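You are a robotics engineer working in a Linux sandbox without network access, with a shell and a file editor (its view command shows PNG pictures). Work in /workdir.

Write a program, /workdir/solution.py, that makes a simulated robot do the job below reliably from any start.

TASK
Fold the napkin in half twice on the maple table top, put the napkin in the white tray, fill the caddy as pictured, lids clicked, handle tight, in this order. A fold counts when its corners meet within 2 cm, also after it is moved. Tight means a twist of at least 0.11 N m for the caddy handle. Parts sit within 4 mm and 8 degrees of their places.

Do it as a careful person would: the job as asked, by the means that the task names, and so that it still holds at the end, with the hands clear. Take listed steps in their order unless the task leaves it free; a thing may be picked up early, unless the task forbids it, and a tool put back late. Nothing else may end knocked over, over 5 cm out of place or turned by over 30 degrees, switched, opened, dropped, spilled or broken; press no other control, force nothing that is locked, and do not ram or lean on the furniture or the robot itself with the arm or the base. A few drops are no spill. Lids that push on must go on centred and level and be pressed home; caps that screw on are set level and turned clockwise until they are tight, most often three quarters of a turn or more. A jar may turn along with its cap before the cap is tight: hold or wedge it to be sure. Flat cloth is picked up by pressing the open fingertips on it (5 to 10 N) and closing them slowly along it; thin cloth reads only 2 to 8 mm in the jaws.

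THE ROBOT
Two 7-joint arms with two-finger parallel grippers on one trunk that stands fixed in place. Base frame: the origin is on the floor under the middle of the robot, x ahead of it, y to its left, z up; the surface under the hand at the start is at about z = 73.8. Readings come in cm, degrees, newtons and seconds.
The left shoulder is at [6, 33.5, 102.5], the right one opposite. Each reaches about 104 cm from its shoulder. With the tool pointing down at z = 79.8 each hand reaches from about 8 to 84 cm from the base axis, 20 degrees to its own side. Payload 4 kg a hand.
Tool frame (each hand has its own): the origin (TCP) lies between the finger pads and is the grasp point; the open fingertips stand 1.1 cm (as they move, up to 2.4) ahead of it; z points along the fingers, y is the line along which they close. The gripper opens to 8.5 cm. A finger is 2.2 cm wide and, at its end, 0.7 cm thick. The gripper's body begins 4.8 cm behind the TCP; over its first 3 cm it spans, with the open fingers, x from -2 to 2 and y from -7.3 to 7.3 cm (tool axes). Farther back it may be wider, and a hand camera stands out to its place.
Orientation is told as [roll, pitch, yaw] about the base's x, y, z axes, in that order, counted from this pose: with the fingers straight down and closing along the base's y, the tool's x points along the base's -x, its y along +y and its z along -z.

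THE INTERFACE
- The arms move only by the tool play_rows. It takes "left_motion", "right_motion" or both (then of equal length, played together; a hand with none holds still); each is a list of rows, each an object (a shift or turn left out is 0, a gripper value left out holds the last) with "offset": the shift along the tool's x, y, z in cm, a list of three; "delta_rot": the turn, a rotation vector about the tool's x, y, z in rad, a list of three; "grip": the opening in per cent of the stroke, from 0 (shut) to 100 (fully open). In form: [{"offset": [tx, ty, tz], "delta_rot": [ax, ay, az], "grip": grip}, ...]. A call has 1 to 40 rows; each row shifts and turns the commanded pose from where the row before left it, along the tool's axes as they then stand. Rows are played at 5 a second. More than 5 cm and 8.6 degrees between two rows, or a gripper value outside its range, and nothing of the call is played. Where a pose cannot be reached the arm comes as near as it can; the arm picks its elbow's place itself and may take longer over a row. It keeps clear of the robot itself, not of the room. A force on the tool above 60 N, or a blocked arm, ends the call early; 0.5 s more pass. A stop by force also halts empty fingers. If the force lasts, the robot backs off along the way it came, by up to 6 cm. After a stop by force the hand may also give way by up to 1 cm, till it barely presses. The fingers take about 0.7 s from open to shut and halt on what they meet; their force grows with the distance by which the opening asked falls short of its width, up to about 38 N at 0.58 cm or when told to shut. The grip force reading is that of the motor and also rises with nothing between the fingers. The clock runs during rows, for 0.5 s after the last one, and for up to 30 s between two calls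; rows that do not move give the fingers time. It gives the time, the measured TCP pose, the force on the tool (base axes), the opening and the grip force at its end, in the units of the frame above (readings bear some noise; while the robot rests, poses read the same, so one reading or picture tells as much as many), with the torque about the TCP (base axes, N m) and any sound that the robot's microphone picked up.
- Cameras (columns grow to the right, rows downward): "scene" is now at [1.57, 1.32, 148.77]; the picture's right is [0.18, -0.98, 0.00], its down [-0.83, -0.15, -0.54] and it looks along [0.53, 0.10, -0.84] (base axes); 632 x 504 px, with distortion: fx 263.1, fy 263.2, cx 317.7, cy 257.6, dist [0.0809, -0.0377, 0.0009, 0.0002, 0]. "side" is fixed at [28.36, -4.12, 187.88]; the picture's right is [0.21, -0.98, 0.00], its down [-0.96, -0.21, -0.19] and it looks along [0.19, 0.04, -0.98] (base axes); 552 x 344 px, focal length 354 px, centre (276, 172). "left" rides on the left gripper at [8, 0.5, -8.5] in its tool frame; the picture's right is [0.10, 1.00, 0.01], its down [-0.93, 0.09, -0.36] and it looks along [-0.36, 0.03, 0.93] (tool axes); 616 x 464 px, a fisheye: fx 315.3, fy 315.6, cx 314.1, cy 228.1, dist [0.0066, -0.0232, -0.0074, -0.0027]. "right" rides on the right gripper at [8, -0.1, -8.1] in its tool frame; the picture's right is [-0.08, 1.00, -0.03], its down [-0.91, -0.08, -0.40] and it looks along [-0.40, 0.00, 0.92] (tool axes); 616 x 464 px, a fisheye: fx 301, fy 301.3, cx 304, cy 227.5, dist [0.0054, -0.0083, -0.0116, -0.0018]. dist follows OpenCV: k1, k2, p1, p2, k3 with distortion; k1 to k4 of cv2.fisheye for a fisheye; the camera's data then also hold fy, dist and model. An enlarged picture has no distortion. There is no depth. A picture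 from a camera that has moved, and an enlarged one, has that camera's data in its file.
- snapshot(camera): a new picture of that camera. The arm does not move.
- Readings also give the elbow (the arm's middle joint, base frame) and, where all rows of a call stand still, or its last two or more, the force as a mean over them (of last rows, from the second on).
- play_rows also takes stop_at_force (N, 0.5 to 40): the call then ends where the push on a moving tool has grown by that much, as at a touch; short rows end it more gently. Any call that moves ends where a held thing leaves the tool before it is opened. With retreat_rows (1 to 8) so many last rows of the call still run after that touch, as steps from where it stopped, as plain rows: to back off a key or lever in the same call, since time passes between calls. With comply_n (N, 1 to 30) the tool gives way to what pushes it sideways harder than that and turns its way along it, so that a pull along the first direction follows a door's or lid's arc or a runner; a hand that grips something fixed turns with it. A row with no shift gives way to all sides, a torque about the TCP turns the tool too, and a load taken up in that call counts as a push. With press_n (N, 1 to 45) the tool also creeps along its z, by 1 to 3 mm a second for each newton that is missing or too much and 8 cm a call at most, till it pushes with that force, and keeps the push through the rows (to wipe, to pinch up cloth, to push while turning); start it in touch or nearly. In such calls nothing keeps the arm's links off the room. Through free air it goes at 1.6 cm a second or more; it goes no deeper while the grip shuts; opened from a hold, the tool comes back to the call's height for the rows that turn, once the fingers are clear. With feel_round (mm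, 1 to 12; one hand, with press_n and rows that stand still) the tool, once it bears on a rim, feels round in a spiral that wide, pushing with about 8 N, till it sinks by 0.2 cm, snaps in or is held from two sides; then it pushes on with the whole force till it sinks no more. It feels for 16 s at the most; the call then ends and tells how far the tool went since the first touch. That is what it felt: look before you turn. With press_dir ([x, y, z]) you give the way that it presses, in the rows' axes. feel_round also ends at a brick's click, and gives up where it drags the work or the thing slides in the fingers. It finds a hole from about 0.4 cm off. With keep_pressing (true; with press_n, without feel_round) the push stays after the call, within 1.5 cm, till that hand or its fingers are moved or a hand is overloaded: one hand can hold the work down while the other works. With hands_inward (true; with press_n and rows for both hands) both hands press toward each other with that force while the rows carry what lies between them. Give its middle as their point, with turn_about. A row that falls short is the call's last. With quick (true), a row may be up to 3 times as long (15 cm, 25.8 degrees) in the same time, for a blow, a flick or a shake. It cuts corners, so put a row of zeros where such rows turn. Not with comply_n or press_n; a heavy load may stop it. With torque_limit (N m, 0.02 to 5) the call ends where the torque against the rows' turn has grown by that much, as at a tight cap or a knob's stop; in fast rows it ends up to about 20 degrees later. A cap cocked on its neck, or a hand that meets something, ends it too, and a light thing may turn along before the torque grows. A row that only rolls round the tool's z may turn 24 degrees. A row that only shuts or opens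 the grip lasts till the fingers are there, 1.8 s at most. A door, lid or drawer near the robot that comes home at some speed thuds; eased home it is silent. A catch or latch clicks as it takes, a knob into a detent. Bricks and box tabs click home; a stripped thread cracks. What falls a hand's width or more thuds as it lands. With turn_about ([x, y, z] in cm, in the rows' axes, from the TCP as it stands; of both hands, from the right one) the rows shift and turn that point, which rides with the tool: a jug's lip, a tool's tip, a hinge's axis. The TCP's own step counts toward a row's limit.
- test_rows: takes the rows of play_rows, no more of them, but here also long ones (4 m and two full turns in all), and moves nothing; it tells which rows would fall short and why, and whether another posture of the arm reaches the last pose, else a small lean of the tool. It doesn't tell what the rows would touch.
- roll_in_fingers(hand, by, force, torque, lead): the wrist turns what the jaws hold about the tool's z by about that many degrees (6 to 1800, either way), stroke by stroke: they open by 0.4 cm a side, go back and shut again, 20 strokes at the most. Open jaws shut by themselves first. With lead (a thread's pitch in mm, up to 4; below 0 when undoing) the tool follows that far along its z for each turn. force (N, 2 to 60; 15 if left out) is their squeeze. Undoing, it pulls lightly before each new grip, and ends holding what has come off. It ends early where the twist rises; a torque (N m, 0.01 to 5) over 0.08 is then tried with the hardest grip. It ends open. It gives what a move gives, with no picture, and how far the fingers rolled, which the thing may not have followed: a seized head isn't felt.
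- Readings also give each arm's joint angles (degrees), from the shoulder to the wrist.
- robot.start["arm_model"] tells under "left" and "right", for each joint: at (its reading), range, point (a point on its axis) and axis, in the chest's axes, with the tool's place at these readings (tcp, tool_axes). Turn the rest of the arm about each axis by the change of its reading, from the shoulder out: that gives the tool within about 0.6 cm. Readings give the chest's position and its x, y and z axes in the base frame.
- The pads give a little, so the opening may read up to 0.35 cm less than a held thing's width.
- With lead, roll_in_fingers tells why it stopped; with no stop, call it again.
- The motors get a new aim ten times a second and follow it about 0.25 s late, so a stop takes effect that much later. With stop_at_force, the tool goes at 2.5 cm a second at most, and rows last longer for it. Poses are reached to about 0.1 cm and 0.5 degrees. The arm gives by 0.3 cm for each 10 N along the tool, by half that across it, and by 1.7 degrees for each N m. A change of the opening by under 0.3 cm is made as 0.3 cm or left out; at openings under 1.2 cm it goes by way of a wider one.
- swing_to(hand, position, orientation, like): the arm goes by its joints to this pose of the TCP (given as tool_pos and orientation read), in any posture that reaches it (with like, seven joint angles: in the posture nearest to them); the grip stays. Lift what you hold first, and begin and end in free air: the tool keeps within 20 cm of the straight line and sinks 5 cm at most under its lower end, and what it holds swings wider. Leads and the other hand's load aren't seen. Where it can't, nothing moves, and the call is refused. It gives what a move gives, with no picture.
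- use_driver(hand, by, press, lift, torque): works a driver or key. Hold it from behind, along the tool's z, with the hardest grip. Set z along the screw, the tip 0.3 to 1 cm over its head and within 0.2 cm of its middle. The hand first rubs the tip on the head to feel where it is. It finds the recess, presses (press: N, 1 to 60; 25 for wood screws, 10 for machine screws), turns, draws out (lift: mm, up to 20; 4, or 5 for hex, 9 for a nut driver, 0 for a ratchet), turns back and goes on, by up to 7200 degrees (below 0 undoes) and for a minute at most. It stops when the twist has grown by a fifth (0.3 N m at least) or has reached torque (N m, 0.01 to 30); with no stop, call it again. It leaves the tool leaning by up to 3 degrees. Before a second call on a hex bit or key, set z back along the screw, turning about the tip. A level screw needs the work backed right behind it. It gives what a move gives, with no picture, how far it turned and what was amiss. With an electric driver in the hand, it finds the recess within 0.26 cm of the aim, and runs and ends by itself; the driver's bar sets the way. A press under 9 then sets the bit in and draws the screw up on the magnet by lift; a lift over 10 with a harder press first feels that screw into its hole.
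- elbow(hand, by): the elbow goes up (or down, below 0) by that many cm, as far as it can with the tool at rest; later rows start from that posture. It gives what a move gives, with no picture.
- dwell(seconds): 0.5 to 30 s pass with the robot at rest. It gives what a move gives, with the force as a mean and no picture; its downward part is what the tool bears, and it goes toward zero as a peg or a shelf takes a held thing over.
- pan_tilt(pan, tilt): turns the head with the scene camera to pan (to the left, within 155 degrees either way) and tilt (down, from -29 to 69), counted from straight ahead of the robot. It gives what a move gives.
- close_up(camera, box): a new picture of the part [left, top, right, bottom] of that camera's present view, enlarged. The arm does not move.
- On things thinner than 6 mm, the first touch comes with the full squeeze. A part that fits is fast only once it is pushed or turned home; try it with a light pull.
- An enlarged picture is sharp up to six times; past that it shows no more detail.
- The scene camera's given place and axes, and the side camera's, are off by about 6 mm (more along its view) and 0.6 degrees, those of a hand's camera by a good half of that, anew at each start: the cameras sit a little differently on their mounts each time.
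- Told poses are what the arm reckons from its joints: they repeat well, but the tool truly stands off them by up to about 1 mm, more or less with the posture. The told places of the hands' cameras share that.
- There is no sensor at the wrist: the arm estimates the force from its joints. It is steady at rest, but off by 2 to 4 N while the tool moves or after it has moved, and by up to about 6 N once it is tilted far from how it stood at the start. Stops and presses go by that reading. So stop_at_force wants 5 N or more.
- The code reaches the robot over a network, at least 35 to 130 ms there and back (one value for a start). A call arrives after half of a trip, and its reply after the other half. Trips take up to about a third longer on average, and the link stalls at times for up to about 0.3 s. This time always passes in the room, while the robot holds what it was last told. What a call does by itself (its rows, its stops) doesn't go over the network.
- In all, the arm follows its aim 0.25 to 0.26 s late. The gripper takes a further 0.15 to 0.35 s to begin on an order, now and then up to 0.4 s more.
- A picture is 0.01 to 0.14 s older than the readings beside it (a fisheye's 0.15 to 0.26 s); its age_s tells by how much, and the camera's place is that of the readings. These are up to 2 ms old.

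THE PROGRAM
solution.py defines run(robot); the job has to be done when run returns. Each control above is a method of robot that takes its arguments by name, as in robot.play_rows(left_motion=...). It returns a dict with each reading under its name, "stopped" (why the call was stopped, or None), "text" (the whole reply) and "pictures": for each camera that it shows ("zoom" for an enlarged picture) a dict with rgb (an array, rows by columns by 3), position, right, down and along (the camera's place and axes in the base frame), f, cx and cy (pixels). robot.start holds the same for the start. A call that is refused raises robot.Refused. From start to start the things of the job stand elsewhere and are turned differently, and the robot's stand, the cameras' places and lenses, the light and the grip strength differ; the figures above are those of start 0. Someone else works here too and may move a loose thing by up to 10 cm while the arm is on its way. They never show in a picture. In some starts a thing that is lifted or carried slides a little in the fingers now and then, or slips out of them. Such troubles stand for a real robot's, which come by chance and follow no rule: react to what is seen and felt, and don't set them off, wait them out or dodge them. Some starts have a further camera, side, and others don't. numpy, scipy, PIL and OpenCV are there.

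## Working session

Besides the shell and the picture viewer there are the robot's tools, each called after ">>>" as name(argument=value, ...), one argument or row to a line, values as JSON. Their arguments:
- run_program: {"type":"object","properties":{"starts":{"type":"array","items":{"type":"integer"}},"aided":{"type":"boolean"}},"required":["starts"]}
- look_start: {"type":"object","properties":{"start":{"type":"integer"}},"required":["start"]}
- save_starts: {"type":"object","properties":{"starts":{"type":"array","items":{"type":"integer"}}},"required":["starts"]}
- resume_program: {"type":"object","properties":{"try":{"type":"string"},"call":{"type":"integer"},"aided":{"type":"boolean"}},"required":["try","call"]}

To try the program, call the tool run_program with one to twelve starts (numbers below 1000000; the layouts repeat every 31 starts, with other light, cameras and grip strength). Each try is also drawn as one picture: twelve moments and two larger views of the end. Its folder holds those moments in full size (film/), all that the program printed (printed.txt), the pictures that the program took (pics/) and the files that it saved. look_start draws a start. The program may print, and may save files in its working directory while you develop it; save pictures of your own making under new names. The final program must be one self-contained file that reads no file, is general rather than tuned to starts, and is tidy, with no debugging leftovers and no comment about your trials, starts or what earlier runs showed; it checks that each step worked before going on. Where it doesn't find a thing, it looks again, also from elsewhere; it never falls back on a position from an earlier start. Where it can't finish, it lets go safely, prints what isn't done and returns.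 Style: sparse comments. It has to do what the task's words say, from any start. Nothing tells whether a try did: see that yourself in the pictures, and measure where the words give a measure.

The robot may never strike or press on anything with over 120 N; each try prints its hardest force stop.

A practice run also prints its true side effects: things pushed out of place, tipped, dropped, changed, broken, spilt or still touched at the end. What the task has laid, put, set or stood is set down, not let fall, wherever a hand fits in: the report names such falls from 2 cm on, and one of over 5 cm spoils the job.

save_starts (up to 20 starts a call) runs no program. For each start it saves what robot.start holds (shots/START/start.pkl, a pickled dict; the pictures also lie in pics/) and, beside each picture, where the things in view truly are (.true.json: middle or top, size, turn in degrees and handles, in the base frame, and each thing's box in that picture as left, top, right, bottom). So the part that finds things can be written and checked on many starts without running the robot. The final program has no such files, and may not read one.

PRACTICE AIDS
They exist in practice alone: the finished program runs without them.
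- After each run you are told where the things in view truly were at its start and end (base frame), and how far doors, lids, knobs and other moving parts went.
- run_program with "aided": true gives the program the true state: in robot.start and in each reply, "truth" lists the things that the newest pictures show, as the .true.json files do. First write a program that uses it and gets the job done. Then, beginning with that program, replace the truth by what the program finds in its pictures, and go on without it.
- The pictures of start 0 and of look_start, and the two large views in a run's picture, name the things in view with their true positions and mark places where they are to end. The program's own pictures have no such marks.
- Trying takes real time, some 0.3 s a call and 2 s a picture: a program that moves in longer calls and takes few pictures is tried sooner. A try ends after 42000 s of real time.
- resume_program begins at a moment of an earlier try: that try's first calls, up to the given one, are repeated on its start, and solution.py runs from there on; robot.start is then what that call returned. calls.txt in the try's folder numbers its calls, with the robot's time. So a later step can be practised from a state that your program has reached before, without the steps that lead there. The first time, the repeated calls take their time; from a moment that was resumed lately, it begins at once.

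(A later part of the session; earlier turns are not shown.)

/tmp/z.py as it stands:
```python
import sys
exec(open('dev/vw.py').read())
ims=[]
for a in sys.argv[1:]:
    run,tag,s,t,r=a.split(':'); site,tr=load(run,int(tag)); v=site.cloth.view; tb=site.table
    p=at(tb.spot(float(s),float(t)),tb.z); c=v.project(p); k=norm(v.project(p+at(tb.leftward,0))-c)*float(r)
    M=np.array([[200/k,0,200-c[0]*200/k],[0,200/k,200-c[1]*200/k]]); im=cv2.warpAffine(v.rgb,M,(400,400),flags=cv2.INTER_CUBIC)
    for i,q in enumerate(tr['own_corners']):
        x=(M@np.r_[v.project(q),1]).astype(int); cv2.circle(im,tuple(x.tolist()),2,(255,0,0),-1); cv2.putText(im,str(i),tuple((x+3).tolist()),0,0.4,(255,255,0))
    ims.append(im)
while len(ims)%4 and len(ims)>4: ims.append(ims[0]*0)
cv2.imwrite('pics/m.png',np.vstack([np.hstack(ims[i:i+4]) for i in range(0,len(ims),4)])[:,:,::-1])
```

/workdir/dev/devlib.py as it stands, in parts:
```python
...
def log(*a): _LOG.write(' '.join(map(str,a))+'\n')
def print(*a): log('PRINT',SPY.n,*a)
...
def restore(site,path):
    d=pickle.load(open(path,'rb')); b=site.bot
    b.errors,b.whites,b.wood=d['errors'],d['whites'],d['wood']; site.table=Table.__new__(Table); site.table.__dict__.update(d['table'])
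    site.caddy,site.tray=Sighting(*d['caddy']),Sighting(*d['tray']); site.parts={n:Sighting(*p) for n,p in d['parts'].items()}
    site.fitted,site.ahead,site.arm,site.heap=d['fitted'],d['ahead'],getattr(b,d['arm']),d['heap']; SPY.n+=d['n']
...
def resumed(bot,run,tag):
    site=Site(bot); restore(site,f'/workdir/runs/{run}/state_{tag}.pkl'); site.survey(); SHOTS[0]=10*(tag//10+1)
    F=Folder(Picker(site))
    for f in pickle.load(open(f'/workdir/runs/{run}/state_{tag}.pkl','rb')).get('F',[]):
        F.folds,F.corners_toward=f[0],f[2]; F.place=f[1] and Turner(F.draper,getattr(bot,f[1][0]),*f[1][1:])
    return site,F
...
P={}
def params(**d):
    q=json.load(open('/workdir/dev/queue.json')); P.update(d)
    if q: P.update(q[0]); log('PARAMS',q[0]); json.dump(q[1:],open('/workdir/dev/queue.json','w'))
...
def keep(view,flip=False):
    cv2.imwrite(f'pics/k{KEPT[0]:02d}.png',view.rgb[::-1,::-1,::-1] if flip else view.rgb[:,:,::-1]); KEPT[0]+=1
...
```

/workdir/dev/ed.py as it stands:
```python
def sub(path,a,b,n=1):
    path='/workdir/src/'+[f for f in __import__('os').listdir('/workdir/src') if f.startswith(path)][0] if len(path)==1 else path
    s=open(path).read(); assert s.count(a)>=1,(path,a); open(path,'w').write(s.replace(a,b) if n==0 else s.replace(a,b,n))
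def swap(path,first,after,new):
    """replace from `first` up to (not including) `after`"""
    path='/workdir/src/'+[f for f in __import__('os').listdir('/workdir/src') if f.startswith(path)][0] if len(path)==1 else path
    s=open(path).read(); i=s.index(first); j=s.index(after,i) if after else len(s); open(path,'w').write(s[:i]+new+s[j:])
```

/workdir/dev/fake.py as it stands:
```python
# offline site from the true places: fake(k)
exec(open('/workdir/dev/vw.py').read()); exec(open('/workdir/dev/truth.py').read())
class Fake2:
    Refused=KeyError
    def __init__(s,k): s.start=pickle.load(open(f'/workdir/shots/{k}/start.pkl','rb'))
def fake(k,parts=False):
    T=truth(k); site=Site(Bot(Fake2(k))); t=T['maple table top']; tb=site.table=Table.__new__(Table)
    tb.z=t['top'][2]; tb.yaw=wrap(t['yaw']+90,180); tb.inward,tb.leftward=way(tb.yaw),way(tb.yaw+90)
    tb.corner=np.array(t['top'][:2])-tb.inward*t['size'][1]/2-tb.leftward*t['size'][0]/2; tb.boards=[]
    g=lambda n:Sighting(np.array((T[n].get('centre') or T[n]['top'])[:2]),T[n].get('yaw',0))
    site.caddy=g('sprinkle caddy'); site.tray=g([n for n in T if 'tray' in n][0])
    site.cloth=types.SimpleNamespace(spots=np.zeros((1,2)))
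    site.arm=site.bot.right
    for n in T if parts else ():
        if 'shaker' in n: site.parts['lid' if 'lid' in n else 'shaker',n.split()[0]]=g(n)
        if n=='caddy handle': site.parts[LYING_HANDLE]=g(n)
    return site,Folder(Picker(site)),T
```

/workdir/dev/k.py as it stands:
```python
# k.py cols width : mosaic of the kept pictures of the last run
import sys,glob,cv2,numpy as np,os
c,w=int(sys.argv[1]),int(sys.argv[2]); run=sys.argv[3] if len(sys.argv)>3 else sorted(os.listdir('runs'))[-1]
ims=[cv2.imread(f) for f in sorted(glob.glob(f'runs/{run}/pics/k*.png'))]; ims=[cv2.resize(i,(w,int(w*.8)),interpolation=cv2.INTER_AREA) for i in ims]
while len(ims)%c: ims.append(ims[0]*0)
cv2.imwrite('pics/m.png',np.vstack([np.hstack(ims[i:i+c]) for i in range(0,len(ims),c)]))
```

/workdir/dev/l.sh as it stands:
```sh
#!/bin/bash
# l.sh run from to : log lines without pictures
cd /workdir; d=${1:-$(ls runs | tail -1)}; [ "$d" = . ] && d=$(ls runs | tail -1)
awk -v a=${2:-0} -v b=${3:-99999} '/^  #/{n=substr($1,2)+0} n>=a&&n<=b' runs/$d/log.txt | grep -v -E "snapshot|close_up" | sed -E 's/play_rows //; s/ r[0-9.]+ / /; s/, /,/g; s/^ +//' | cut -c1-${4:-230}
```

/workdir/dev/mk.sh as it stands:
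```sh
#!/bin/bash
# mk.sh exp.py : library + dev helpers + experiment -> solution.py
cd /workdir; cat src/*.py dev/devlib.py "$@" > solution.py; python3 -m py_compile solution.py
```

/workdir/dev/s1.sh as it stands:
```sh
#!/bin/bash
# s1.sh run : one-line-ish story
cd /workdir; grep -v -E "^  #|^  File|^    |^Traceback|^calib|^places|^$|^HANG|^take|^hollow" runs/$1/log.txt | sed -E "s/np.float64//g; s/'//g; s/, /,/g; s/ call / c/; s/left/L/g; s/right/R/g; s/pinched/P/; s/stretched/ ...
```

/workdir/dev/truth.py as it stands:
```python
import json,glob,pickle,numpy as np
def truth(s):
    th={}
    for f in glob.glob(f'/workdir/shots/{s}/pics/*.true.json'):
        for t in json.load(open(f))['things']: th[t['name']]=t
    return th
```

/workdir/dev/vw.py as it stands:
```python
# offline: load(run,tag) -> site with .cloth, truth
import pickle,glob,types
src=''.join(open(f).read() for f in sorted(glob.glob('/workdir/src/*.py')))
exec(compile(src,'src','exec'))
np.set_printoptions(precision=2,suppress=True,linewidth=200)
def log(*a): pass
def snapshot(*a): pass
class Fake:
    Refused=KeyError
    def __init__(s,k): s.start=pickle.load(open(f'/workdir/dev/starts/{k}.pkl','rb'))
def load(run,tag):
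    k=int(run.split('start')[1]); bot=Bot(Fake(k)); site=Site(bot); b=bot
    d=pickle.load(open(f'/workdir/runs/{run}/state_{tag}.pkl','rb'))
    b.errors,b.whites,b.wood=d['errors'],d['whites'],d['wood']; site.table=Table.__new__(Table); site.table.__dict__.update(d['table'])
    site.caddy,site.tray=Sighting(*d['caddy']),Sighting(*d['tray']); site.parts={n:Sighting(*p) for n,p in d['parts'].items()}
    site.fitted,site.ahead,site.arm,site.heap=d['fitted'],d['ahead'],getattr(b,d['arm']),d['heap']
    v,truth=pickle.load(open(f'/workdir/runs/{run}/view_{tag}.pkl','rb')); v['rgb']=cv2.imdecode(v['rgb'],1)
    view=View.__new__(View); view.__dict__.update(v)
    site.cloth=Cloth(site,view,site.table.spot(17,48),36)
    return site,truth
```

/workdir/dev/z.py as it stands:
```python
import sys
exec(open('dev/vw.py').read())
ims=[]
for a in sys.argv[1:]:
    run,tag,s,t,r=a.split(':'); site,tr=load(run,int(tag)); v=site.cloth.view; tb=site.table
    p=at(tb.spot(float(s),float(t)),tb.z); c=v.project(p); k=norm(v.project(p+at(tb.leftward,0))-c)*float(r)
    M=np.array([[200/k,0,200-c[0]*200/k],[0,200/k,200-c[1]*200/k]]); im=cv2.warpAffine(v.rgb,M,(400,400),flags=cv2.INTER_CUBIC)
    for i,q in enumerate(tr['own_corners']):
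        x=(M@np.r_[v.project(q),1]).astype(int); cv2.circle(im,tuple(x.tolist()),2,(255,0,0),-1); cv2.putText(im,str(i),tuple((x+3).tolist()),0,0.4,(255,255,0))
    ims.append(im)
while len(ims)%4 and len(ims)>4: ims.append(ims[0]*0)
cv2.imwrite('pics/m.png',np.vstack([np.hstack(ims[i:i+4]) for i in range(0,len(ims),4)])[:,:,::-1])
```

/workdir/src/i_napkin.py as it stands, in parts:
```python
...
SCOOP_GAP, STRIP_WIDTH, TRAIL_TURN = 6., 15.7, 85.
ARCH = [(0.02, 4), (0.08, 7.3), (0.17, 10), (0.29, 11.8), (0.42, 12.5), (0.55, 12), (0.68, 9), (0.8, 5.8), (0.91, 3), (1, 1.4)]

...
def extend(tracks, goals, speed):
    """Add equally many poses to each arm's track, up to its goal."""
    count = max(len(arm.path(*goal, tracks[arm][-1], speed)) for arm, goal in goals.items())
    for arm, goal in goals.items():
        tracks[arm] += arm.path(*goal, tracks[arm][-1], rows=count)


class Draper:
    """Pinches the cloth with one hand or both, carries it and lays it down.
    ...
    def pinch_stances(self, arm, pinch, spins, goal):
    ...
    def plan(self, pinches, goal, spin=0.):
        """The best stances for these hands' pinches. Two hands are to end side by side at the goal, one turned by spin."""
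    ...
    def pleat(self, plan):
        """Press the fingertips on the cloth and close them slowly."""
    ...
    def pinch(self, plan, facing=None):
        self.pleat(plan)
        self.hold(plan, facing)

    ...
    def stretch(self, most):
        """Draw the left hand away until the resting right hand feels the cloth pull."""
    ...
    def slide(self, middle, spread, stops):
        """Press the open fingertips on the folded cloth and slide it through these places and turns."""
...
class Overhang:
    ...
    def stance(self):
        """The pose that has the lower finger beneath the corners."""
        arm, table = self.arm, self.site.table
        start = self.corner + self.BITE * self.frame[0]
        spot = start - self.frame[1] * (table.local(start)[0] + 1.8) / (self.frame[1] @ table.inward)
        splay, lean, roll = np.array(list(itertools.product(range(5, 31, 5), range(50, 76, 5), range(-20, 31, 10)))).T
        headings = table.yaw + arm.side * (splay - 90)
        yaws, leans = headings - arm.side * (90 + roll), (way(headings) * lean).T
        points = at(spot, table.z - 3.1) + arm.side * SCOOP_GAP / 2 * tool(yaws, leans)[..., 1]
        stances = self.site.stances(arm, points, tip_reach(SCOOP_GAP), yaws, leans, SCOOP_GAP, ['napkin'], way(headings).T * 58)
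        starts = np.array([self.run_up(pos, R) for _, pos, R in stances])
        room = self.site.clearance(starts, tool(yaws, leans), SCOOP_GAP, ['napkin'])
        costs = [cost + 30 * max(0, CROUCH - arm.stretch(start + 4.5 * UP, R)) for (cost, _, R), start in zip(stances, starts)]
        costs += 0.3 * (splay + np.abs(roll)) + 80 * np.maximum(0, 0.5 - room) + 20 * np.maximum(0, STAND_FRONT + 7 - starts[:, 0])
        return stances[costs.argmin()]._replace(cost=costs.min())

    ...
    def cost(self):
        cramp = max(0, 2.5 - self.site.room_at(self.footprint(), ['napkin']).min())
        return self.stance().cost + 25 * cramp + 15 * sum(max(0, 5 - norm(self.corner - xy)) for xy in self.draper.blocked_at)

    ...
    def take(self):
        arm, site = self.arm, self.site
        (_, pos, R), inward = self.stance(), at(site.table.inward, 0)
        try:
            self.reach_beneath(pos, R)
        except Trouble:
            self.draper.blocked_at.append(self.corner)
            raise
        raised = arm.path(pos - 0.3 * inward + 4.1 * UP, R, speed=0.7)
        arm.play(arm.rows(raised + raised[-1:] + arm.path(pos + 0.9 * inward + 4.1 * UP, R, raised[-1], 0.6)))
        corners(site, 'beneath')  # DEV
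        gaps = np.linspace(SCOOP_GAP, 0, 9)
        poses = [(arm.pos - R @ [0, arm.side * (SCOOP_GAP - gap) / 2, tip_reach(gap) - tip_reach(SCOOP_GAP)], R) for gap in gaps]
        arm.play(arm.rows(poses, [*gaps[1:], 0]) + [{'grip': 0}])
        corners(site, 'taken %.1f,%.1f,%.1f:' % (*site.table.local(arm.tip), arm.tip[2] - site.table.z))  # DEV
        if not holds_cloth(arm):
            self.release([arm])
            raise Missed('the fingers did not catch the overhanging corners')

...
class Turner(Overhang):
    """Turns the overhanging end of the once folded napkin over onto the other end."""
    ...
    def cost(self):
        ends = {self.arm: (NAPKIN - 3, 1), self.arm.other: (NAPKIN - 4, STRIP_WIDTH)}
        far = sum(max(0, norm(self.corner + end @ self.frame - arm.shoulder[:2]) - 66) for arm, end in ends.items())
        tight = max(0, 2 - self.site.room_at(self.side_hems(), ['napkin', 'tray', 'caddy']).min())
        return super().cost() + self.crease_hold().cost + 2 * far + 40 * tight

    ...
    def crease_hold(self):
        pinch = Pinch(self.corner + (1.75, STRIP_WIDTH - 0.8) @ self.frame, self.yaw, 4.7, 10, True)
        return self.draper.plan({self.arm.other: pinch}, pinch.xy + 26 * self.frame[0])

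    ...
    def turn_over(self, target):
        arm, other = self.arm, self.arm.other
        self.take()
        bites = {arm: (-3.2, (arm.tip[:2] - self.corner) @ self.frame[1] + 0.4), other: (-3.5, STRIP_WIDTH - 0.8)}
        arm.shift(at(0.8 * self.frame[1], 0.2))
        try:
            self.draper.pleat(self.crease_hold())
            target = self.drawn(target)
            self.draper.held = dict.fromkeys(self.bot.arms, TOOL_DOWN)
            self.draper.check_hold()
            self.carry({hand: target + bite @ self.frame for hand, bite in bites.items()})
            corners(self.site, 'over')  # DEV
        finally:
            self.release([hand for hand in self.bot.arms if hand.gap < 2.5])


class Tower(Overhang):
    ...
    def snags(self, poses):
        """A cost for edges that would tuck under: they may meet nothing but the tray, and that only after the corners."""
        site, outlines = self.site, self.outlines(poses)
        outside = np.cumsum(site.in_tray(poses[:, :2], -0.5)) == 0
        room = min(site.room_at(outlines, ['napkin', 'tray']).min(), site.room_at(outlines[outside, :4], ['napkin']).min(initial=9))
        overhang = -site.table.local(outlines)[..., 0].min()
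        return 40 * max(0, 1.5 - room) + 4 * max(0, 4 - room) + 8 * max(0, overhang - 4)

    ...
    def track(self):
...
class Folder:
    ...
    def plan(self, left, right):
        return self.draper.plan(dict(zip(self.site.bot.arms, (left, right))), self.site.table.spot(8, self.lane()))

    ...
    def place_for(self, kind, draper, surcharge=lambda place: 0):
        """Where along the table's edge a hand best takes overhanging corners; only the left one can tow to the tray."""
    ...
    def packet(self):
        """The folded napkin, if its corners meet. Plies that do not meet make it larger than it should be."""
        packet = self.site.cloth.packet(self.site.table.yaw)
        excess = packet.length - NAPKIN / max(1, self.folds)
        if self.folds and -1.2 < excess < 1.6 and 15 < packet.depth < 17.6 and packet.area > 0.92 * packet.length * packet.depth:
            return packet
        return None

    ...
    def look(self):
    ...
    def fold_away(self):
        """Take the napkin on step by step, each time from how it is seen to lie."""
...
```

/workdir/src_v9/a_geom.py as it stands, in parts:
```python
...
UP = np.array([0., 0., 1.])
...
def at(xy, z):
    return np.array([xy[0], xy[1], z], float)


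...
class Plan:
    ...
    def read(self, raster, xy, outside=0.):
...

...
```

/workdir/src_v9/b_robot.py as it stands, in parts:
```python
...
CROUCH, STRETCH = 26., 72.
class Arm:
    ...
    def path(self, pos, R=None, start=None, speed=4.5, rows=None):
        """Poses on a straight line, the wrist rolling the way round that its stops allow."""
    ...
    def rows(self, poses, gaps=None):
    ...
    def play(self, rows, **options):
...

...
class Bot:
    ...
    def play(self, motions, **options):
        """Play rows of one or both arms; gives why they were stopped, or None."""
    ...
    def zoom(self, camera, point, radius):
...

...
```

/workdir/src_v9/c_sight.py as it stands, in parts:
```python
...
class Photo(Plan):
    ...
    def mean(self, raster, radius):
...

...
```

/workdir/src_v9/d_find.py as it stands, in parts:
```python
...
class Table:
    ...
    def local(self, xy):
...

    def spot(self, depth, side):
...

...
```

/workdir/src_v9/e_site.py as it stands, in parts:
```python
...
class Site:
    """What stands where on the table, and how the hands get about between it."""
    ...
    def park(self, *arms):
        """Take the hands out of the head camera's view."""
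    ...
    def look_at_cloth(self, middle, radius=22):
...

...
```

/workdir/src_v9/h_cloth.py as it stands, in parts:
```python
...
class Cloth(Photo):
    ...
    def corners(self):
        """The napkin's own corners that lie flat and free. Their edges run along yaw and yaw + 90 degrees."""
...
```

```bash
cd /workdir && for r in 101_start29 102_start23 103_start12 103_start17 103_start3; do echo == $r; grep -v "^  #" runs/$r/log.txt | grep -B5 -A5 -m1 "^pull" | grep -v -E "^(slide|arc|place)" | tail -7 | cut -c1-100; done; grep -n -A32 "def take(self)" src_v8/i_napkin.py | head -24; grep -n "bites = " src_v8/i_napkin.py; python3 dev/z.py 107_start29:16:2:55:9 101_start29:17:2:55:9 103_start3:13:2:30:12 102_start23:12:2:62:12
```

```text
== 101_start29
NAP 16 call 231 0.51 -2.2,56.5,-0.9 2.3,26.0,0.1 2.9,25.7,0.1 -1.6,56.7,-0.3 near [0.9 0.7 0.7 0.9] 
packet [[-3.0, 56.6], [2.3, 25.1]] [ 31.89  16.56 532.12]
pull 0.4
NAP 17 call 242 0.48 -1.4,56.9,1.6 2.7,26.1,0.1 3.4,25.9,0.1 -0.7,57.0,1.6 near [0.7 0.7 0.7 0.7] sp
  over 2.5,27.9,3.7 2.6,26.1,0.1 3.3,25.7,0.1 3.2,28.0,3.7 g 0.16 0.36 call 244
NAP 18 call 259 0.27 3.0,25.9,0.5 2.6,26.1,0.1 3.2,25.7,0.1 3.5,25.4,0.2 near [0.5 0.6 0.4 0.4] spre
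packet [[0.5, 41.4], [2.6, 24.9]] [ 16.66  16.57 274.97]
== 102_start23
NAP 11 call 170 0.5 -2.5,62.1,-1.0 2.6,30.4,0.3 2.8,30.3,0.0 -2.3,62.4,-1.0 near [0.4 0.4 0.4 0.4] s
packet [[-2.6, 62.6], [2.6, 29.9]] [ 33.1   16.23 527.65]
pull 0.6
NAP 12 call 181 0.49 -2.1,62.2,1.5 3.1,31.2,0.3 3.2,31.0,0.0 -1.4,60.8,1.1 near [1.6 0.4 0.4 1.6] sp
  over 1.5,33.2,2.7 3.0,31.0,0.3 3.2,30.9,0.0 2.4,33.7,1.8 g 0.17 0.17 call 183
NAP 13 call 198 0.27 1.9,31.4,0.2 2.9,30.9,0.2 3.1,30.9,0.0 2.4,32.6,0.8 near [1.1 0.3 0.3 1.5] spre
packet [[0.4, 47.1], [2.1, 30.5]] [ 16.69  16.76 275.4 ]
== 103_start12
NAP 11 call 182 0.5 -2.6,27.8,-1.0 -1.9,27.6,0.1 2.3,58.4,0.0 2.2,58.3,0.0 near [1.3 1.3 0.1 0.1] sp
packet [[2.3, 59.2], [-3.0, 27.7]] [ 31.92  16.63 536.11]
pull 0.7
NAP 12 call 194 0.48 -1.6,27.6,2.3 -0.9,27.4,2.4 3.0,58.2,0.0 2.8,58.1,0.0 near [0.7 0.7 0.2 0.2] sp
  over 2.6,55.8,3.8 3.2,55.8,4.1 2.9,58.5,0.0 2.7,58.3,0.0 g 0.27 0.15 call 196
NAP 13 call 204 0.26 2.9,58.1,0.4 3.4,58.5,0.1 2.8,58.5,0.0 2.7,58.3,0.0 near [0.5 0.6 0.2 0.2] spre
packet [[2.6, 59.0], [0.7, 42.8]] [ 16.35  16.95 276.95]
== 103_start17
NAP 10 call 150 0.5 -1.8,52.5,-2.6 1.4,22.3,0.1 1.9,21.8,0.2 -2.7,52.6,-1.5 near [1.4 0.7 0.7 1.4] s
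packet [[-3.2, 53.2], [1.6, 21.4]] [ 32.21  16.33 527.94]
pull 0.4
NAP 11 call 164 0.48 -2.3,52.7,1.2 2.0,22.6,0.1 2.5,22.1,0.2 -2.3,53.0,1.3 near [0.3 0.7 0.7 0.3] sp
  over 1.0,24.2,2.8 2.1,22.4,0.0 2.5,21.8,0.2 1.0,24.2,2.8 g 0.21 0.29 call 166
NAP 12 call 174 0.27 1.3,22.1,0.5 2.0,22.4,0.0 2.3,21.8,0.2 1.3,21.6,0.2 near [0.6 0.7 0.7 0.6] spre
packet [[0.1, 37.8], [0.9, 21.3]] [ 16.47  17.16 280.48]
== 103_start3
NAP 12 call 172 0.49 3.2,60.8,0.1 2.5,60.4,0.3 -2.7,30.6,-1.2 -1.7,30.4,-1.1 near [0.9 0.9 1.  1. ] 
packet [[2.6, 61.1], [-3.3, 29.9]] [ 31.75  16.9  537.59]
pull 0.8
NAP 13 call 184 0.46 4.0,60.8,0.1 3.3,60.3,0.4 -1.1,29.8,1.8 -0.6,30.1,1.9 near [0.9 0.9 0.6 0.6] sp
  over 4.0,60.9,0.1 3.2,60.5,0.4 3.1,57.2,3.6 13.9,44.3,2.9 g 0.33 0.16 call 186
NAP 14 call 194 0.26
packet [[3.0, 61.0], [0.9, 44.4]] [ 16.8   16.8  278.19]
277:    def take(self):
278-        arm, site = self.arm, self.site
279-        _, pos, R = self.stance()
280-        before = pos - at(6 * unit(R[:2, 2]), 0)
281-        poses = site.route(arm, before, R, SCOOP_GAP)
282-        arm.play(arm.rows(poses[:len(poses) // 2 + 1], SCOOP_GAP))
283-        arm.raise_elbow()
284-        site.travel(arm, before, R, SCOOP_GAP)
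285-        if all(arm.move(pos, R, speed=1, stop_at_force=force) for force in (10, 15, 20)):
286-            arm.move(before, R, speed=1)
287-            raise Trouble('the hand met something on its way beneath the corners')
288-        arm.move(pos + at(-0.3 * site.table.inward, 3.3), R, speed=0.7)
289-        gaps = np.linspace(SCOOP_GAP, 0, 9)
290-        poses = [(arm.pos - R @ [0, arm.side * (SCOOP_GAP - gap) / 2, tip_reach(gap) - tip_reach(SCOOP_GAP)], R) for gap in gaps]
291-        arm.play(arm.rows(poses, [*gaps[1:], 0]) + [{'grip': 0}])
292-        if not holds_cloth(arm):
293-            self.release([arm])
294-            raise Missed('the fingers did not catch the overhanging corners')
295-
296-    def release(self, arms):
297-        """Draw the fingers off the cloth's end, which then falls forward."""
298-        self.draper.held = {}
299-        self.bot.play({arm: [{'grip': min(100, 15 + 12 * arm.gap)}] for arm in arms})
300-        tracks = {arm: arm.path(arm.within_reach(arm.pos - 4 * arm.axes[:, 2], arm.axes), rows=6) for arm in arms}
351:        bites = {arm: (-3.2, (arm.tip[:2] - self.corner) @ self.frame[1] + 0.4), other: (-3.5, STRIP_WIDTH - 0.8)}
```

View /workdir/pics/m.png

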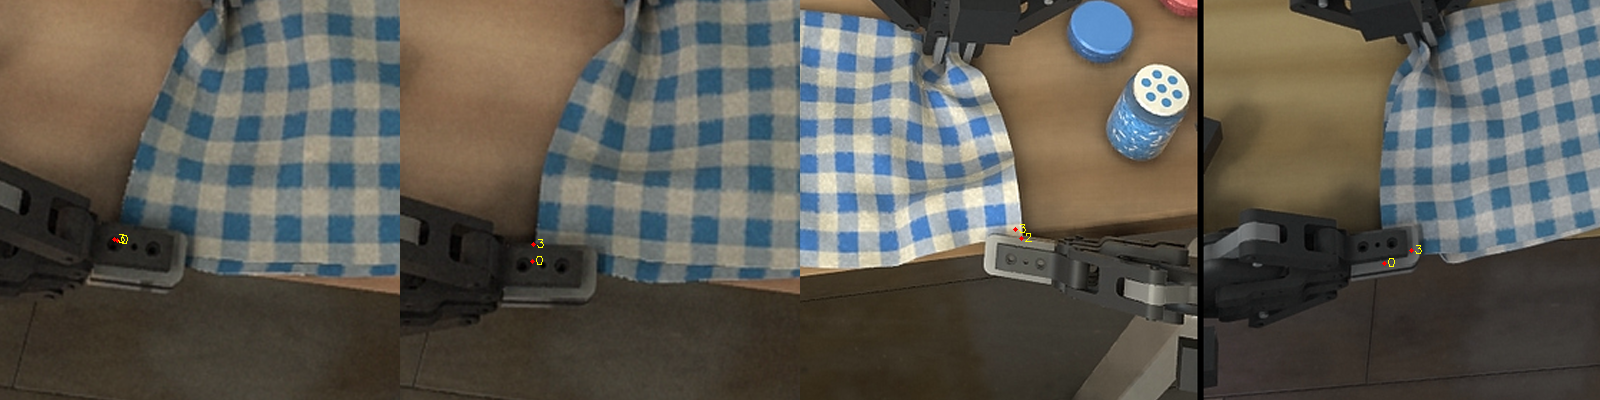

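```bash
cd /workdir && cat > /tmp/e.py <<'E'
exec(open('dev/ed.py').read())
swap('i',"        raised = arm.path(pos - 0.3 * inward","        corners(site, 'beneath')","""        track = {arm: [(pos, R)]}
        for ahead, inward, up in P.get('rub', RUB):
            extend(track, {arm: (pos + at(ahead * self.frame[0] + inward * site.table.inward, up), R)}, 0.6)
        arm.play(arm.rows(track[arm]))
""")
sub('i',"(_, pos, R), inward = self.stance(), at(site.table.inward, 0)","_, pos, R = self.stance()")
sub('i',"""    def take(self):
""",'''    def take(self):
        """Lift the corners on the lower finger, which only slips beneath them while it rubs along the hem, and close."""
''')
sub('i',"ARCH = [(0.02","RUB = [(0, 0, 1.8), (0, -0.8, 3.3), (1.2, -0.8, 4), (-0.4, -0.2, 4), (1.2, 0, 4), (-0.4, 0.5, 4), (1.2, 0.6, 4), (0, 0.7, 4)]\nARCH = [(0.02")
sub('i',"arm.tip[2] - site.table.z))  # DEV","arm.tip[2] - site.table.z)); keep(self.bot.zoom('scene', arm.tip, 9))  # DEV")
E
python3 /tmp/e.py; cat > dev/u7.py <<'E'
@guarded
def run(bot):
    params(run='107_start29',tag=15,cap=130)
    site,F=resumed(bot,P['run'],P['tag']); F.look()
    try: F.fold_away(); log('NAPKIN DONE',SPY.now)
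    except Trouble as t: log('NAPKIN FAILED',t)
    keep(bot.zoom('scene',at(site.cloth.spots.mean(0),site.table.z),15))
E
dev/mk.sh dev/u7.py
```

```text
(no output)
```

>>> resume_program(
  try="107_start29",
  call=191,
  aided=true,
)

```text
start 29: the program ran to its end; ended at 619 s after 121 calls; force stops 0; side effects: none; picture: runs/110_start29/film.png
truly, at the start (base frame, cm): napkin middle [48.3, 6.0, 76.9], its own corners [[44.6, 18.7, 76.2], [42.5, 8.9, 74.8], [57.5, -2.0, 74.8], [43.6, 9.2, 79.1]], 21% lying open; maple table top top [60.6, 42.9, 74.8], turned -93.0 degrees; tray top [55.7, 34.8, 75.2], turned -122.0 degrees; sprinkle caddy middle [51.9, -22.0, 76.6], turned -96.0 degrees; pink sprinkle shaker middle [33.8, -16.0, 77.8], turned 10.0 degrees; blue sprinkle shaker middle [39.4, -23.1, 77.8], turned 50.0 degrees; yellow sprinkle shaker middle [27.3, 1.8, 77.8], turned -50.0 degrees; purple sprinkle shaker middle [41.0, -36.0, 77.8], turned -99.0 degrees; pink shaker lid middle [37.1, 4.9, 75.5], turned 48.0 degrees; blue shaker lid middle [55.6, -33.0, 75.5], turned -99.0 degrees; yellow shaker lid middle [34.6, -10.1, 75.5], turned -133.0 degrees; purple shaker lid middle [30.5, -22.2, 75.5], turned 132.0 degrees; caddy handle middle [29.9, -31.8, 76.2], turned 25.0 degrees; white tray middle [55.7, 34.8, 75.8], turned -122.0 degrees; caddy leaflet middle [75.0, -10.0, 88.0], turned -91.0 degrees
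truly, at the end (base frame, cm): napkin middle [46.0, 10.9, 75.8], its own corners [[38.1, 3.1, 74.8], [51.9, -6.0, 74.8], [32.3, 12.0, 74.8], [53.1, 24.3, 74.8]], 42% lying open; maple table top top [60.6, 42.9, 74.8], turned -93.0 degrees; tray top [55.8, 35.0, 75.2], turned -121.0 degrees; sprinkle caddy middle [51.9, -22.0, 76.6], turned -96.0 degrees; pink sprinkle shaker middle [48.1, -33.3, 77.8], turned -23.0 degrees; blue sprinkle shaker middle [39.4, -23.1, 77.8], turned 50.0 degrees; yellow sprinkle shaker middle [39.2, -30.0, 77.8], turned -53.0 degrees; purple sprinkle shaker middle [41.0, -36.0, 77.8], turned -99.0 degrees; pink shaker lid middle [61.9, -35.0, 75.5], turned -14.0 degrees; blue shaker lid middle [55.6, -33.0, 75.5], turned -99.0 degrees; yellow shaker lid middle [36.0, -34.8, 75.5], turned -176.0 degrees; purple shaker lid middle [30.5, -22.2, 75.5], turned 132.0 degrees; caddy handle middle [29.9, -31.8, 76.2], turned 25.0 degrees; white pack middle [36.7, 57.6, 75.8], turned -116.0 degrees; pink pack middle [40.0, 65.0, 75.8], turned -91.0 degrees; blue pack middle [53.1, 57.8, 75.8], turned -101.0 degrees
```

```bash
cd /workdir && dev/s1.sh $(ls runs | tail -1) 170 | tr '|' '\n'; python3 dev/k.py 3 480
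```

```text
place Turner L 70 41
place Tower L 62 185
N20 c203 0.5 -2.3,57.3,-1.0 2.0,26.7,0.0 2.8,26.6,0.1 -1.7,57.3,-0.4 near [0.8 0.8 0.8 0.8] spread 31.1
packet [[-3.1,57.3],[2.0,25.9]] [ 31.85  16.58 530.71]
  beneath -2.0,57.1,1.5 2.0,26.7,0.0 2.8,26.6,0.1 -1.6,57.3,1.3 g 6.0 6.0 c209
  taken -2.3,55.2,0.1: -1.9,57.6,1.0 2.0,26.7,0.0 2.9,26.6,0.1 -1.5,57.7,1.0 g 0.16 6.0 c211
pull 0.6
N21 c218 0.48 -1.2,57.7,1.2 2.6,26.9,0.0 3.4,26.7,0.1 -0.8,57.7,1.2 near [0.4 0.8 0.8 0.4] spread 31.4
arc 11 [[-24.0,16.0],[-27.0,-12.0]]
  over 3.0,28.9,4.0 2.5,26.2,0.1 3.3,25.9,0.1 5.3,28.2,0.4 g 0.16 0.24 c220
N22 c228 0.27 3.0,27.9,0.5 2.5,26.2,0.1 3.2,25.9,0.1 5.2,28.1,0.2 near [1.8 0.8 0.8 2.2] spread 3.3
packet [[0.5,42.2],[2.3,25.6]] [ 16.75  16.53 278.48]
place Tower L 62 185
slide R 3
N23 c236 0.27 -1.2,61.4,0.5 -2.6,61.0,-1.7 -2.6,60.3,-1.5 -0.3,59.3,0.3 near [2.3 0.7 0.7 2.3] spread 3.5
packet [[-4.0,60.7],[3.2,45.9]] [ 16.41  17.73 290.45]
P 2 [(R,[7.7,55.0],0.52)]
N24 c244 0.24 35.3,28.9,5.4 7.7,39.4,1.4 11.8,38.5,0.2 35.6,33.1,2.5 near [5.1 4.3 4.3 5.1] spread 29.8
P 15 [(L,[15.5,46.3],0.84)]
str 14.1 -> 22.6 pull 2.0 1
N25 c256 0.37
P 1 [(R,[9.8,48.8],0.2)]
str 13.5 -> 19.9 pull 1.5 2
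N26 c279 0.41
N27 c281 0.34
P 2 [(L,[5.5,45.0],0.2)]
str 26.1 -> 40.7 pull 5.7 1
N28 c295 0.31
N29 c311 0.42
NAPKIN FAILED the napkin does not lie folded in the tray
```

View /workdir/pics/m.png

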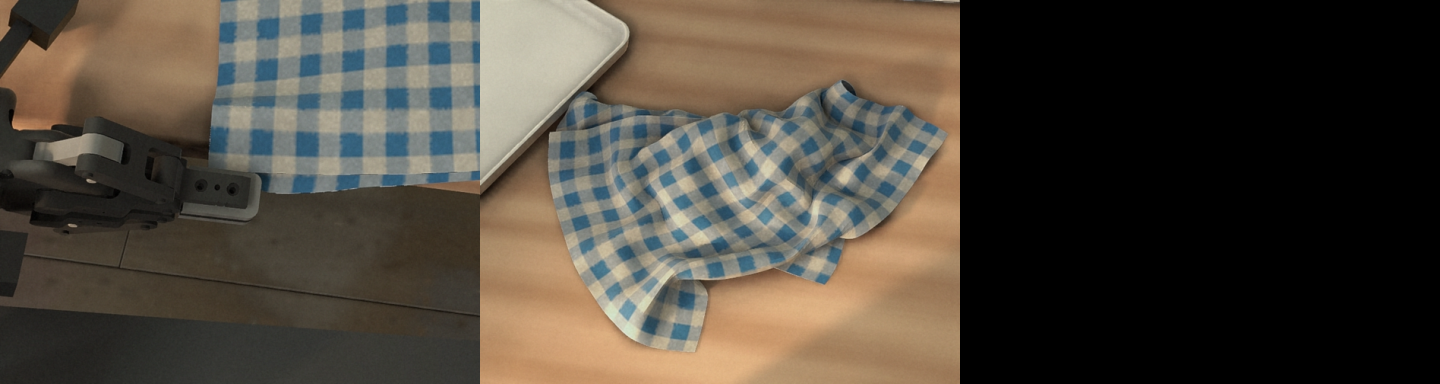

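```bash
cd /workdir && dev/l.sh . 204 213 330; dev/l.sh 107_start29 194 198 200
```

```text
#204  t356.5 L [26.15,38.77,92.39] [36.2,-11.8,-162.0] F[-0.6,-0.8,-1.3] g6.0 j[-44,18,10,127,-27,70,50] 
#205  t358.7 L [22.19,22.84,79.65] [69.9,-0.4,-178.0] F[-1.4,-0.8,-0.9] g6.0 j[-58,69,-8,140,-48,44,106] 
#206  t360.3 L [22.34,22.79,75.1] [70.2,0.2,-177.5] F[-0.6,-1.3,-1.7] g6.0 j[-59,78,-8,135,-49,40,110] 
#207 {'stop_at_force': 10} t363.3 L [22.48,16.8,74.99] [69.8,0.1,-177.5] F[-0.1,-1.0,-1.6] g6.0 j[-60,86,-20,141,-67,24,122] 
#208  t365.5 L [21.92,16.73,78.27] [70.1,-0.3,-178.0] F[-0.7,-1.6,-1.7] g6.0 j[-70,87,-32,145,-42,12,93] 
beneath -2.0,57.1,1.5 2.0,26.7,0.0 2.8,26.6,0.1 -1.6,57.3,1.3 g 6.0 6.0 call 209
#210  t368.6 L [21.9,18.3,75.66] [69.8,0.2,-177.4] F[-1.4,-1.3,-1.2] g0.16 j[-76,91,-32,141,-11,13,64] 
taken -2.3,55.2,0.1: -1.9,57.6,1.0 2.0,26.7,0.0 2.9,26.6,0.1 -1.5,57.7,1.0 g 0.16 6.0 call 211
#213  t369.6 L [22.66,18.37,75.88] [69.8,0.3,-177.5] F[-0.2,-1.2,-1.5] g0.16 j[-75,90,-34,140,-11,13,64] 
#194  t351.8 L [22.27,22.71,75.08] [70.2,-0.3,-177.7] F[-0.1,-1.9,-1.0] g6.0 j[-59,78,-8,135,-49,40,109] 
#195 {'stop_at_force': 10} t354.7 L [22.54,16.82,75.12] [70.2,0.1,-177.7] F[-1.2,-1.3,-0.7] g6.0 j[-60,86,-20,141,-65,24,121] 
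#196  t362.1 L [23.43,16.8,78.94] [69.7,0.1,-177.6] F[-0.8,-1.8,-1.6] g6.0 j[-87,107,-60,144,71,31,-32] 
beneath -0.2,57.3,2.4 2.0,26.7,0.0 2.8,26.6,0.1 -0.5,57.3,2.8 g 6.0 6.0 call 197
#198  t364.8 L [23.32,18.3,76.31] [70.2,0.1,-177.5] F[-1.2,-1.4,-1.5] g0.2 j[-93,110,-57,139,67,36,-22] 
```

```bash
cd /workdir && cat > dev/u7.py <<'E'
@guarded
def run(bot):
    params(run='107_start29',tag=15,cap=130)
    site=Site(bot); restore(site,'/workdir/runs/107_start29/state_15.pkl'); tb=site.table; site.look_at_cloth(tb.spot(8,42)); p=site.cloth.packet(tb.yaw)
    c=bot.call
    def call(n,**k):
        r=c(n,**k)
        if n=='play_rows': log('   TEXT',re.split(r'time_s|left_tool_pos',r['text'])[0][:500].replace('\n',' / '),'...',r['text'][-300:].replace('\n',' / '))
        return r
    bot.call=call
    Turner(Draper(site),bot.left,p.hem[0],p.yaw).take()
E
dev/mk.sh dev/u7.py
```

```text
(no output)
```

>>> resume_program(
  try="107_start29",
  call=191,
  aided=true,
)

```text
start 29: the program ran to its end; ended at 365 s after 11 calls; force stops 0; side effects: ws napkin is still touched; picture: runs/111_start29/film.png
truly, at the start (base frame, cm): napkin middle [48.3, 6.0, 76.9], its own corners [[44.6, 18.7, 76.2], [42.5, 8.9, 74.8], [57.5, -2.0, 74.8], [43.6, 9.2, 79.1]], 21% lying open; maple table top top [60.6, 42.9, 74.8], turned -93.0 degrees; tray top [55.7, 34.8, 75.2], turned -122.0 degrees; sprinkle caddy middle [51.9, -22.0, 76.6], turned -96.0 degrees; pink sprinkle shaker middle [33.8, -16.0, 77.8], turned 10.0 degrees; blue sprinkle shaker middle [39.4, -23.1, 77.8], turned 50.0 degrees; yellow sprinkle shaker middle [27.3, 1.8, 77.8], turned -50.0 degrees; purple sprinkle shaker middle [41.0, -36.0, 77.8], turned -99.0 degrees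; pink shaker lid middle [37.1, 4.9, 75.5], turned 48.0 degrees; blue shaker lid middle [55.6, -33.0, 75.5], turned -99.0 degrees; yellow shaker lid middle [34.6, -10.1, 75.5], turned -133.0 degrees; purple shaker lid middle [30.5, -22.2, 75.5], turned 132.0 degrees; caddy handle middle [29.9, -31.8, 76.2], turned 25.0 degrees; white tray middle [55.7, 34.8, 75.8], turned -122.0 degrees; caddy leaflet middle [75.0, -10.0, 88.0], turned -91.0 degrees
truly, at the end (base frame, cm): napkin middle [31.7, 3.5, 75.0], its own corners [[22.8, 18.5, 76.2], [25.0, -12.5, 74.8], [25.8, -12.7, 74.9], [22.9, 18.4, 76.4]], 50% lying open; maple table top top [60.6, 42.9, 74.8], turned -93.0 degrees; tray top [55.7, 34.8, 75.2], turned -122.0 degrees; sprinkle caddy middle [51.9, -22.0, 76.6], turned -96.0 degrees; pink sprinkle shaker middle [48.1, -33.3, 77.8], turned -23.0 degrees; blue sprinkle shaker middle [39.4, -23.1, 77.8], turned 50.0 degrees; yellow sprinkle shaker middle [39.2, -30.0, 77.8], turned -53.0 degrees; purple sprinkle shaker middle [41.0, -36.0, 77.8], turned -99.0 degrees; pink shaker lid middle [61.9, -35.0, 75.5], turned -14.0 degrees; blue shaker lid middle [55.6, -33.0, 75.5], turned -99.0 degrees; yellow shaker lid middle [36.0, -34.8, 75.5], turned -176.0 degrees; purple shaker lid middle [30.5, -22.2, 75.5], turned 132.0 degrees; caddy handle middle [29.9, -31.8, 76.2], turned 25.0 degrees; white tray middle [55.7, 34.8, 75.8], turned -122.0 degrees; white pack middle [36.7, 57.6, 75.8], turned -116.0 degrees
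```

```bash
cd /workdir && dev/l.sh . 0 999 900 | tail -8
```

```text
#197 {'stop_at_force': 10} t355.0 L [22.48,16.78,75.12] [70.0,0.0,-177.8] F[-1.5,-0.4,-0.2] g6.0 j[-60,86,-20,141,-66,24,121] 
TEXT  ... rce: 0.1 / right_joint angles: [-56.2,7.2,-23.1,95.4,3.0,78.2,-2.9] / right_elbow: [8.3,-37.51,144.31] / left joints allow a turn about the tool's z of: [190.0,-110.0] / chest position: [-0.0,-0.01,102.46] / chest axes: [[1.0,0.0,0.0],[0.0,1.0,0.0],[0.0,0.0,1.0]] / head pan,tilt: [4.5,53.1]
#198  t362.5 L [21.91,16.43,78.56] [70.1,0.0,-177.7] F[-0.1,-1.4,-1.2] g6.0 j[-98,126,-71,145,78,56,-42] 
TEXT  ... rce: 0.1 / right_joint angles: [-56.2,7.2,-23.1,95.4,3.0,78.2,-2.9] / right_elbow: [8.3,-37.51,144.31] / left joints allow a turn about the tool's z of: [210.0,-220.0] / chest position: [-0.0,-0.01,102.46] / chest axes: [[1.0,0.0,0.0],[0.0,1.0,0.0],[0.0,0.0,1.0]] / head pan,tilt: [4.5,53.1]
beneath -1.4,57.5,1.4 2.0,26.7,0.0 2.8,26.6,0.1 -1.3,57.4,1.3 g 6.0 6.0 call 199
#200  t365.1 L [21.81,17.98,75.9] [70.0,-0.1,-177.8] F[-1.6,-1.1,-1.2] g0.12 j[-97,115,-58,141,72,43,-26] 
TEXT  ... rce: 0.1 / right_joint angles: [-56.2,7.2,-23.1,95.4,3.0,78.2,-2.9] / right_elbow: [8.3,-37.51,144.31] / left joints allow a turn about the tool's z of: [200.0,-110.0] / chest position: [-0.0,-0.01,102.46] / chest axes: [[1.0,0.0,0.0],[0.0,1.0,0.0],[0.0,0.0,1.0]] / head pan,tilt: [4.5,53.1]
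taken -2.4,54.8,0.3: -1.7,57.6,1.4 2.0,26.7,0.0 2.8,26.6,0.1 -1.4,57.5,1.6 g 0.12 6.0 call 201
```

```bash
cd /workdir && cat > /tmp/e.py <<'E'
exec(open('dev/ed.py').read())
sub('i',"""        costs = [cost + 30 * max(0, CROUCH - arm.stretch(start + 4.5 * UP, R)) for (cost, _, R), start in zip(stances, starts)]
""","""        crouch = np.array([[CROUCH - arm.stretch(p + 4 * UP, R) for p in (pos, start)] for (_, pos, R), start in zip(stances, starts)])
        costs = [stance.cost for stance in stances] + np.maximum(0, crouch) @ (80, 30)
""")
sub('i',"return super().cost() + self.crease_hold().cost + 2 * far + 40 * tight","""pinch, goal = self.crease_hold()
        hold = min(stance.cost for stance in self.draper.pinch_stances(self.arm.other, pinch, np.zeros(1), goal))
        return super().cost() + hold + 2 * far + 40 * tight""")
sub('i',"        return self.draper.plan({self.arm.other: pinch}, pinch.xy + 26 * self.frame[0])","        return pinch, pinch.xy + 26 * self.frame[0]")
sub('i',"""            self.draper.pleat(self.crease_hold())
""","""            pinch, goal = self.crease_hold()
            self.draper.pleat(self.draper.plan({other: pinch}, goal))
""")
E
python3 /tmp/e.py; cat > dev/places.py <<'E'
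exec(open('dev/fake.py').read()); import sys
for k in map(int,sys.argv[1:]):
    site,F,T=fake(k,False); tb=site.table
    print(k,*['%s %s t%d c%d (scoop %d, stretch %.1f)'%(K.__name__,p.arm.name[0],tb.local(p.corner)[1],p.cost(),p.stance().cost,p.arm.stretch(p.stance().pos+4*UP,p.stance().axes)) for K in (Turner,Tower) for p in [F.place_for(K,F.draper)]],'snag',round(p.snags(p.track.poses)) if 0 else '')
E
python3 dev/places.py 29 23 5 7 3 8 21 22 30 12 27 0
cat > dev/u7.py <<'E'
@guarded
def run(bot):
    params(run='107_start29',tag=15,cap=130,over=1)
    site=Site(bot); restore(site,'/workdir/runs/107_start29/state_15.pkl'); tb=site.table; D=Draper(site)
    m=tb.spot(8,46); D.slide(m,tb.yaw,[(m+8*tb.leftward,0)]); site.park()
    site.look_at_cloth(tb.spot(8,50)); p=site.cloth.packet(tb.yaw); log(tb.local(p.hem)); corners(site)
    T=Turner(D,bot.left,p.hem[0],p.yaw)
    if P['over']: T.turn_over(p.hem[1]); site.park(); corners(site,'end'); keep(bot.zoom('scene',at(tb.spot(8,42),tb.z),13))
    else: T.take()
E
dev/mk.sh dev/u7.py
```

```text
29 Turner l t64 c24 (scoop 22, stretch 29.9) Tower l t60 c165 (scoop 42, stretch 27.1) snag 
23 Turner l t69 c29 (scoop 22, stretch 29.3) Tower l t31 c130 (scoop 15, stretch 31.2) snag 
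5 Turner r t16 c14 (scoop 12, stretch 31.1) Tower l t26 c119 (scoop 11, stretch 31.8) snag 
7 Turner l t68 c16 (scoop 14, stretch 30.1) Tower l t30 c130 (scoop 13, stretch 31.0) snag 
3 Turner r t24 c13 (scoop 12, stretch 30.5) Tower l t30 c131 (scoop 9, stretch 31.8) snag 
8 Turner r t16 c17 (scoop 15, stretch 30.4) Tower l t28 c129 (scoop 15, stretch 31.0) snag 
21 Turner r t17 c11 (scoop 10, stretch 30.7) Tower l t31 c136 (scoop 19, stretch 30.7) snag 
22 Turner r t15 c28 (scoop 6, stretch 67.8) Tower l t51 c193 (scoop 85, stretch 25.8) snag 
30 Turner r t15 c18 (scoop 6, stretch 61.3) Tower l t51 c333 (scoop 225, stretch 25.7) snag 
12 Turner r t24 c15 (scoop 14, stretch 30.3) Tower l t46 c128 (scoop 34, stretch 26.9) snag 
27 Turner l t58 c26 (scoop 20, stretch 30.0) Tower l t50 c147 (scoop 28, stretch 28.0) snag 
0 Turner r t17 c10 (scoop 8, stretch 30.9) Tower l t31 c120 (scoop 15, stretch 31.4) snag 
```

>>> resume_program(
  try="107_start29",
  call=191,
  aided=true,
)

```text
start 29: the program ran to its end; ended at 421 s after 33 calls; force stops 0; side effects: none; picture: runs/112_start29/film.png
truly, at the start (base frame, cm): napkin middle [48.3, 6.0, 76.9], its own corners [[44.6, 18.7, 76.2], [42.5, 8.9, 74.8], [57.5, -2.0, 74.8], [43.6, 9.2, 79.1]], 21% lying open; maple table top top [60.6, 42.9, 74.8], turned -93.0 degrees; tray top [55.7, 34.8, 75.2], turned -122.0 degrees; sprinkle caddy middle [51.9, -22.0, 76.6], turned -96.0 degrees; pink sprinkle shaker middle [33.8, -16.0, 77.8], turned 10.0 degrees; blue sprinkle shaker middle [39.4, -23.1, 77.8], turned 50.0 degrees; yellow sprinkle shaker middle [27.3, 1.8, 77.8], turned -50.0 degrees; purple sprinkle shaker middle [41.0, -36.0, 77.8], turned -99.0 degrees; pink shaker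 lid middle [37.1, 4.9, 75.5], turned 48.0 degrees; blue shaker lid middle [55.6, -33.0, 75.5], turned -99.0 degrees; yellow shaker lid middle [34.6, -10.1, 75.5], turned -133.0 degrees; purple shaker lid middle [30.5, -22.2, 75.5], turned 132.0 degrees; caddy handle middle [29.9, -31.8, 76.2], turned 25.0 degrees; white tray middle [55.7, 34.8, 75.8], turned -122.0 degrees; caddy leaflet middle [75.0, -10.0, 88.0], turned -91.0 degrees
truly, at the end (base frame, cm): napkin middle [33.8, 2.6, 75.2], its own corners [[26.7, -4.5, 75.6], [25.9, -4.5, 74.9], [26.5, -4.8, 75.0], [26.8, -5.7, 75.0]], 26% lying open; maple table top top [60.6, 42.9, 74.8], turned -93.0 degrees; tray top [55.7, 34.8, 75.2], turned -122.0 degrees; sprinkle caddy middle [51.9, -22.0, 76.6], turned -96.0 degrees; pink sprinkle shaker middle [48.1, -33.3, 77.8], turned -23.0 degrees; blue sprinkle shaker middle [39.4, -23.1, 77.8], turned 50.0 degrees; yellow sprinkle shaker middle [39.2, -30.0, 77.8], turned -53.0 degrees; purple sprinkle shaker middle [41.0, -36.0, 77.8], turned -99.0 degrees; pink shaker lid middle [61.9, -35.0, 75.5], turned -14.0 degrees; blue shaker lid middle [55.6, -33.0, 75.5], turned -99.0 degrees; yellow shaker lid middle [36.0, -34.8, 75.5], turned -176.0 degrees; purple shaker lid middle [30.5, -22.2, 75.5], turned 132.0 degrees; caddy handle middle [29.9, -31.8, 76.2], turned 25.0 degrees; white pack middle [36.7, 57.6, 75.8], turned -116.0 degrees; pink pack middle [40.0, 65.0, 75.8], turned -91.0 degrees; blue pack middle [53.1, 57.8, 75.8], turned -101.0 degrees
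```

```bash
cd /workdir && dev/s1.sh $(ls runs | tail -1) 170 | tr '|' '\n'; python3 dev/k.py 2 480
```

```text
slide R 1
[[-3.05 65.36]
 [ 2.58 33.32]]
   -2.2,65.3,-1.0 2.7,34.1,0.0 3.6,33.9,0.1 -1.7,65.3,-0.4 g 4.0 6.0 c199
  beneath -1.9,65.3,2.1 2.7,34.1,0.0 3.6,33.9,0.1 -1.5,65.1,2.3 g 6.0 6.0 c205
  taken -1.0,63.3,0.9: -1.9,65.4,2.0 2.7,34.1,0.0 3.6,33.9,0.1 -1.5,65.4,2.0 g 0.2 6.0 c207
pull 0.7
N0 c214 0.48 -1.1,65.4,2.3 3.1,34.7,0.0 4.0,34.5,0.1 -0.7,65.6,2.3 near [0.4 0.9 0.9 0.4] spread 31.5
arc 17 [[-12.0,25.0],[-27.0,-7.0]]
  over 2.8,36.9,3.3 2.6,34.8,0.0 3.3,34.4,0.1 3.0,36.9,3.3 g 0.2 0.2 c216
  end 3.3,34.8,0.8 2.5,34.8,0.1 3.1,34.5,0.2 3.5,33.6,0.2 g 4.56 4.52 c223
```

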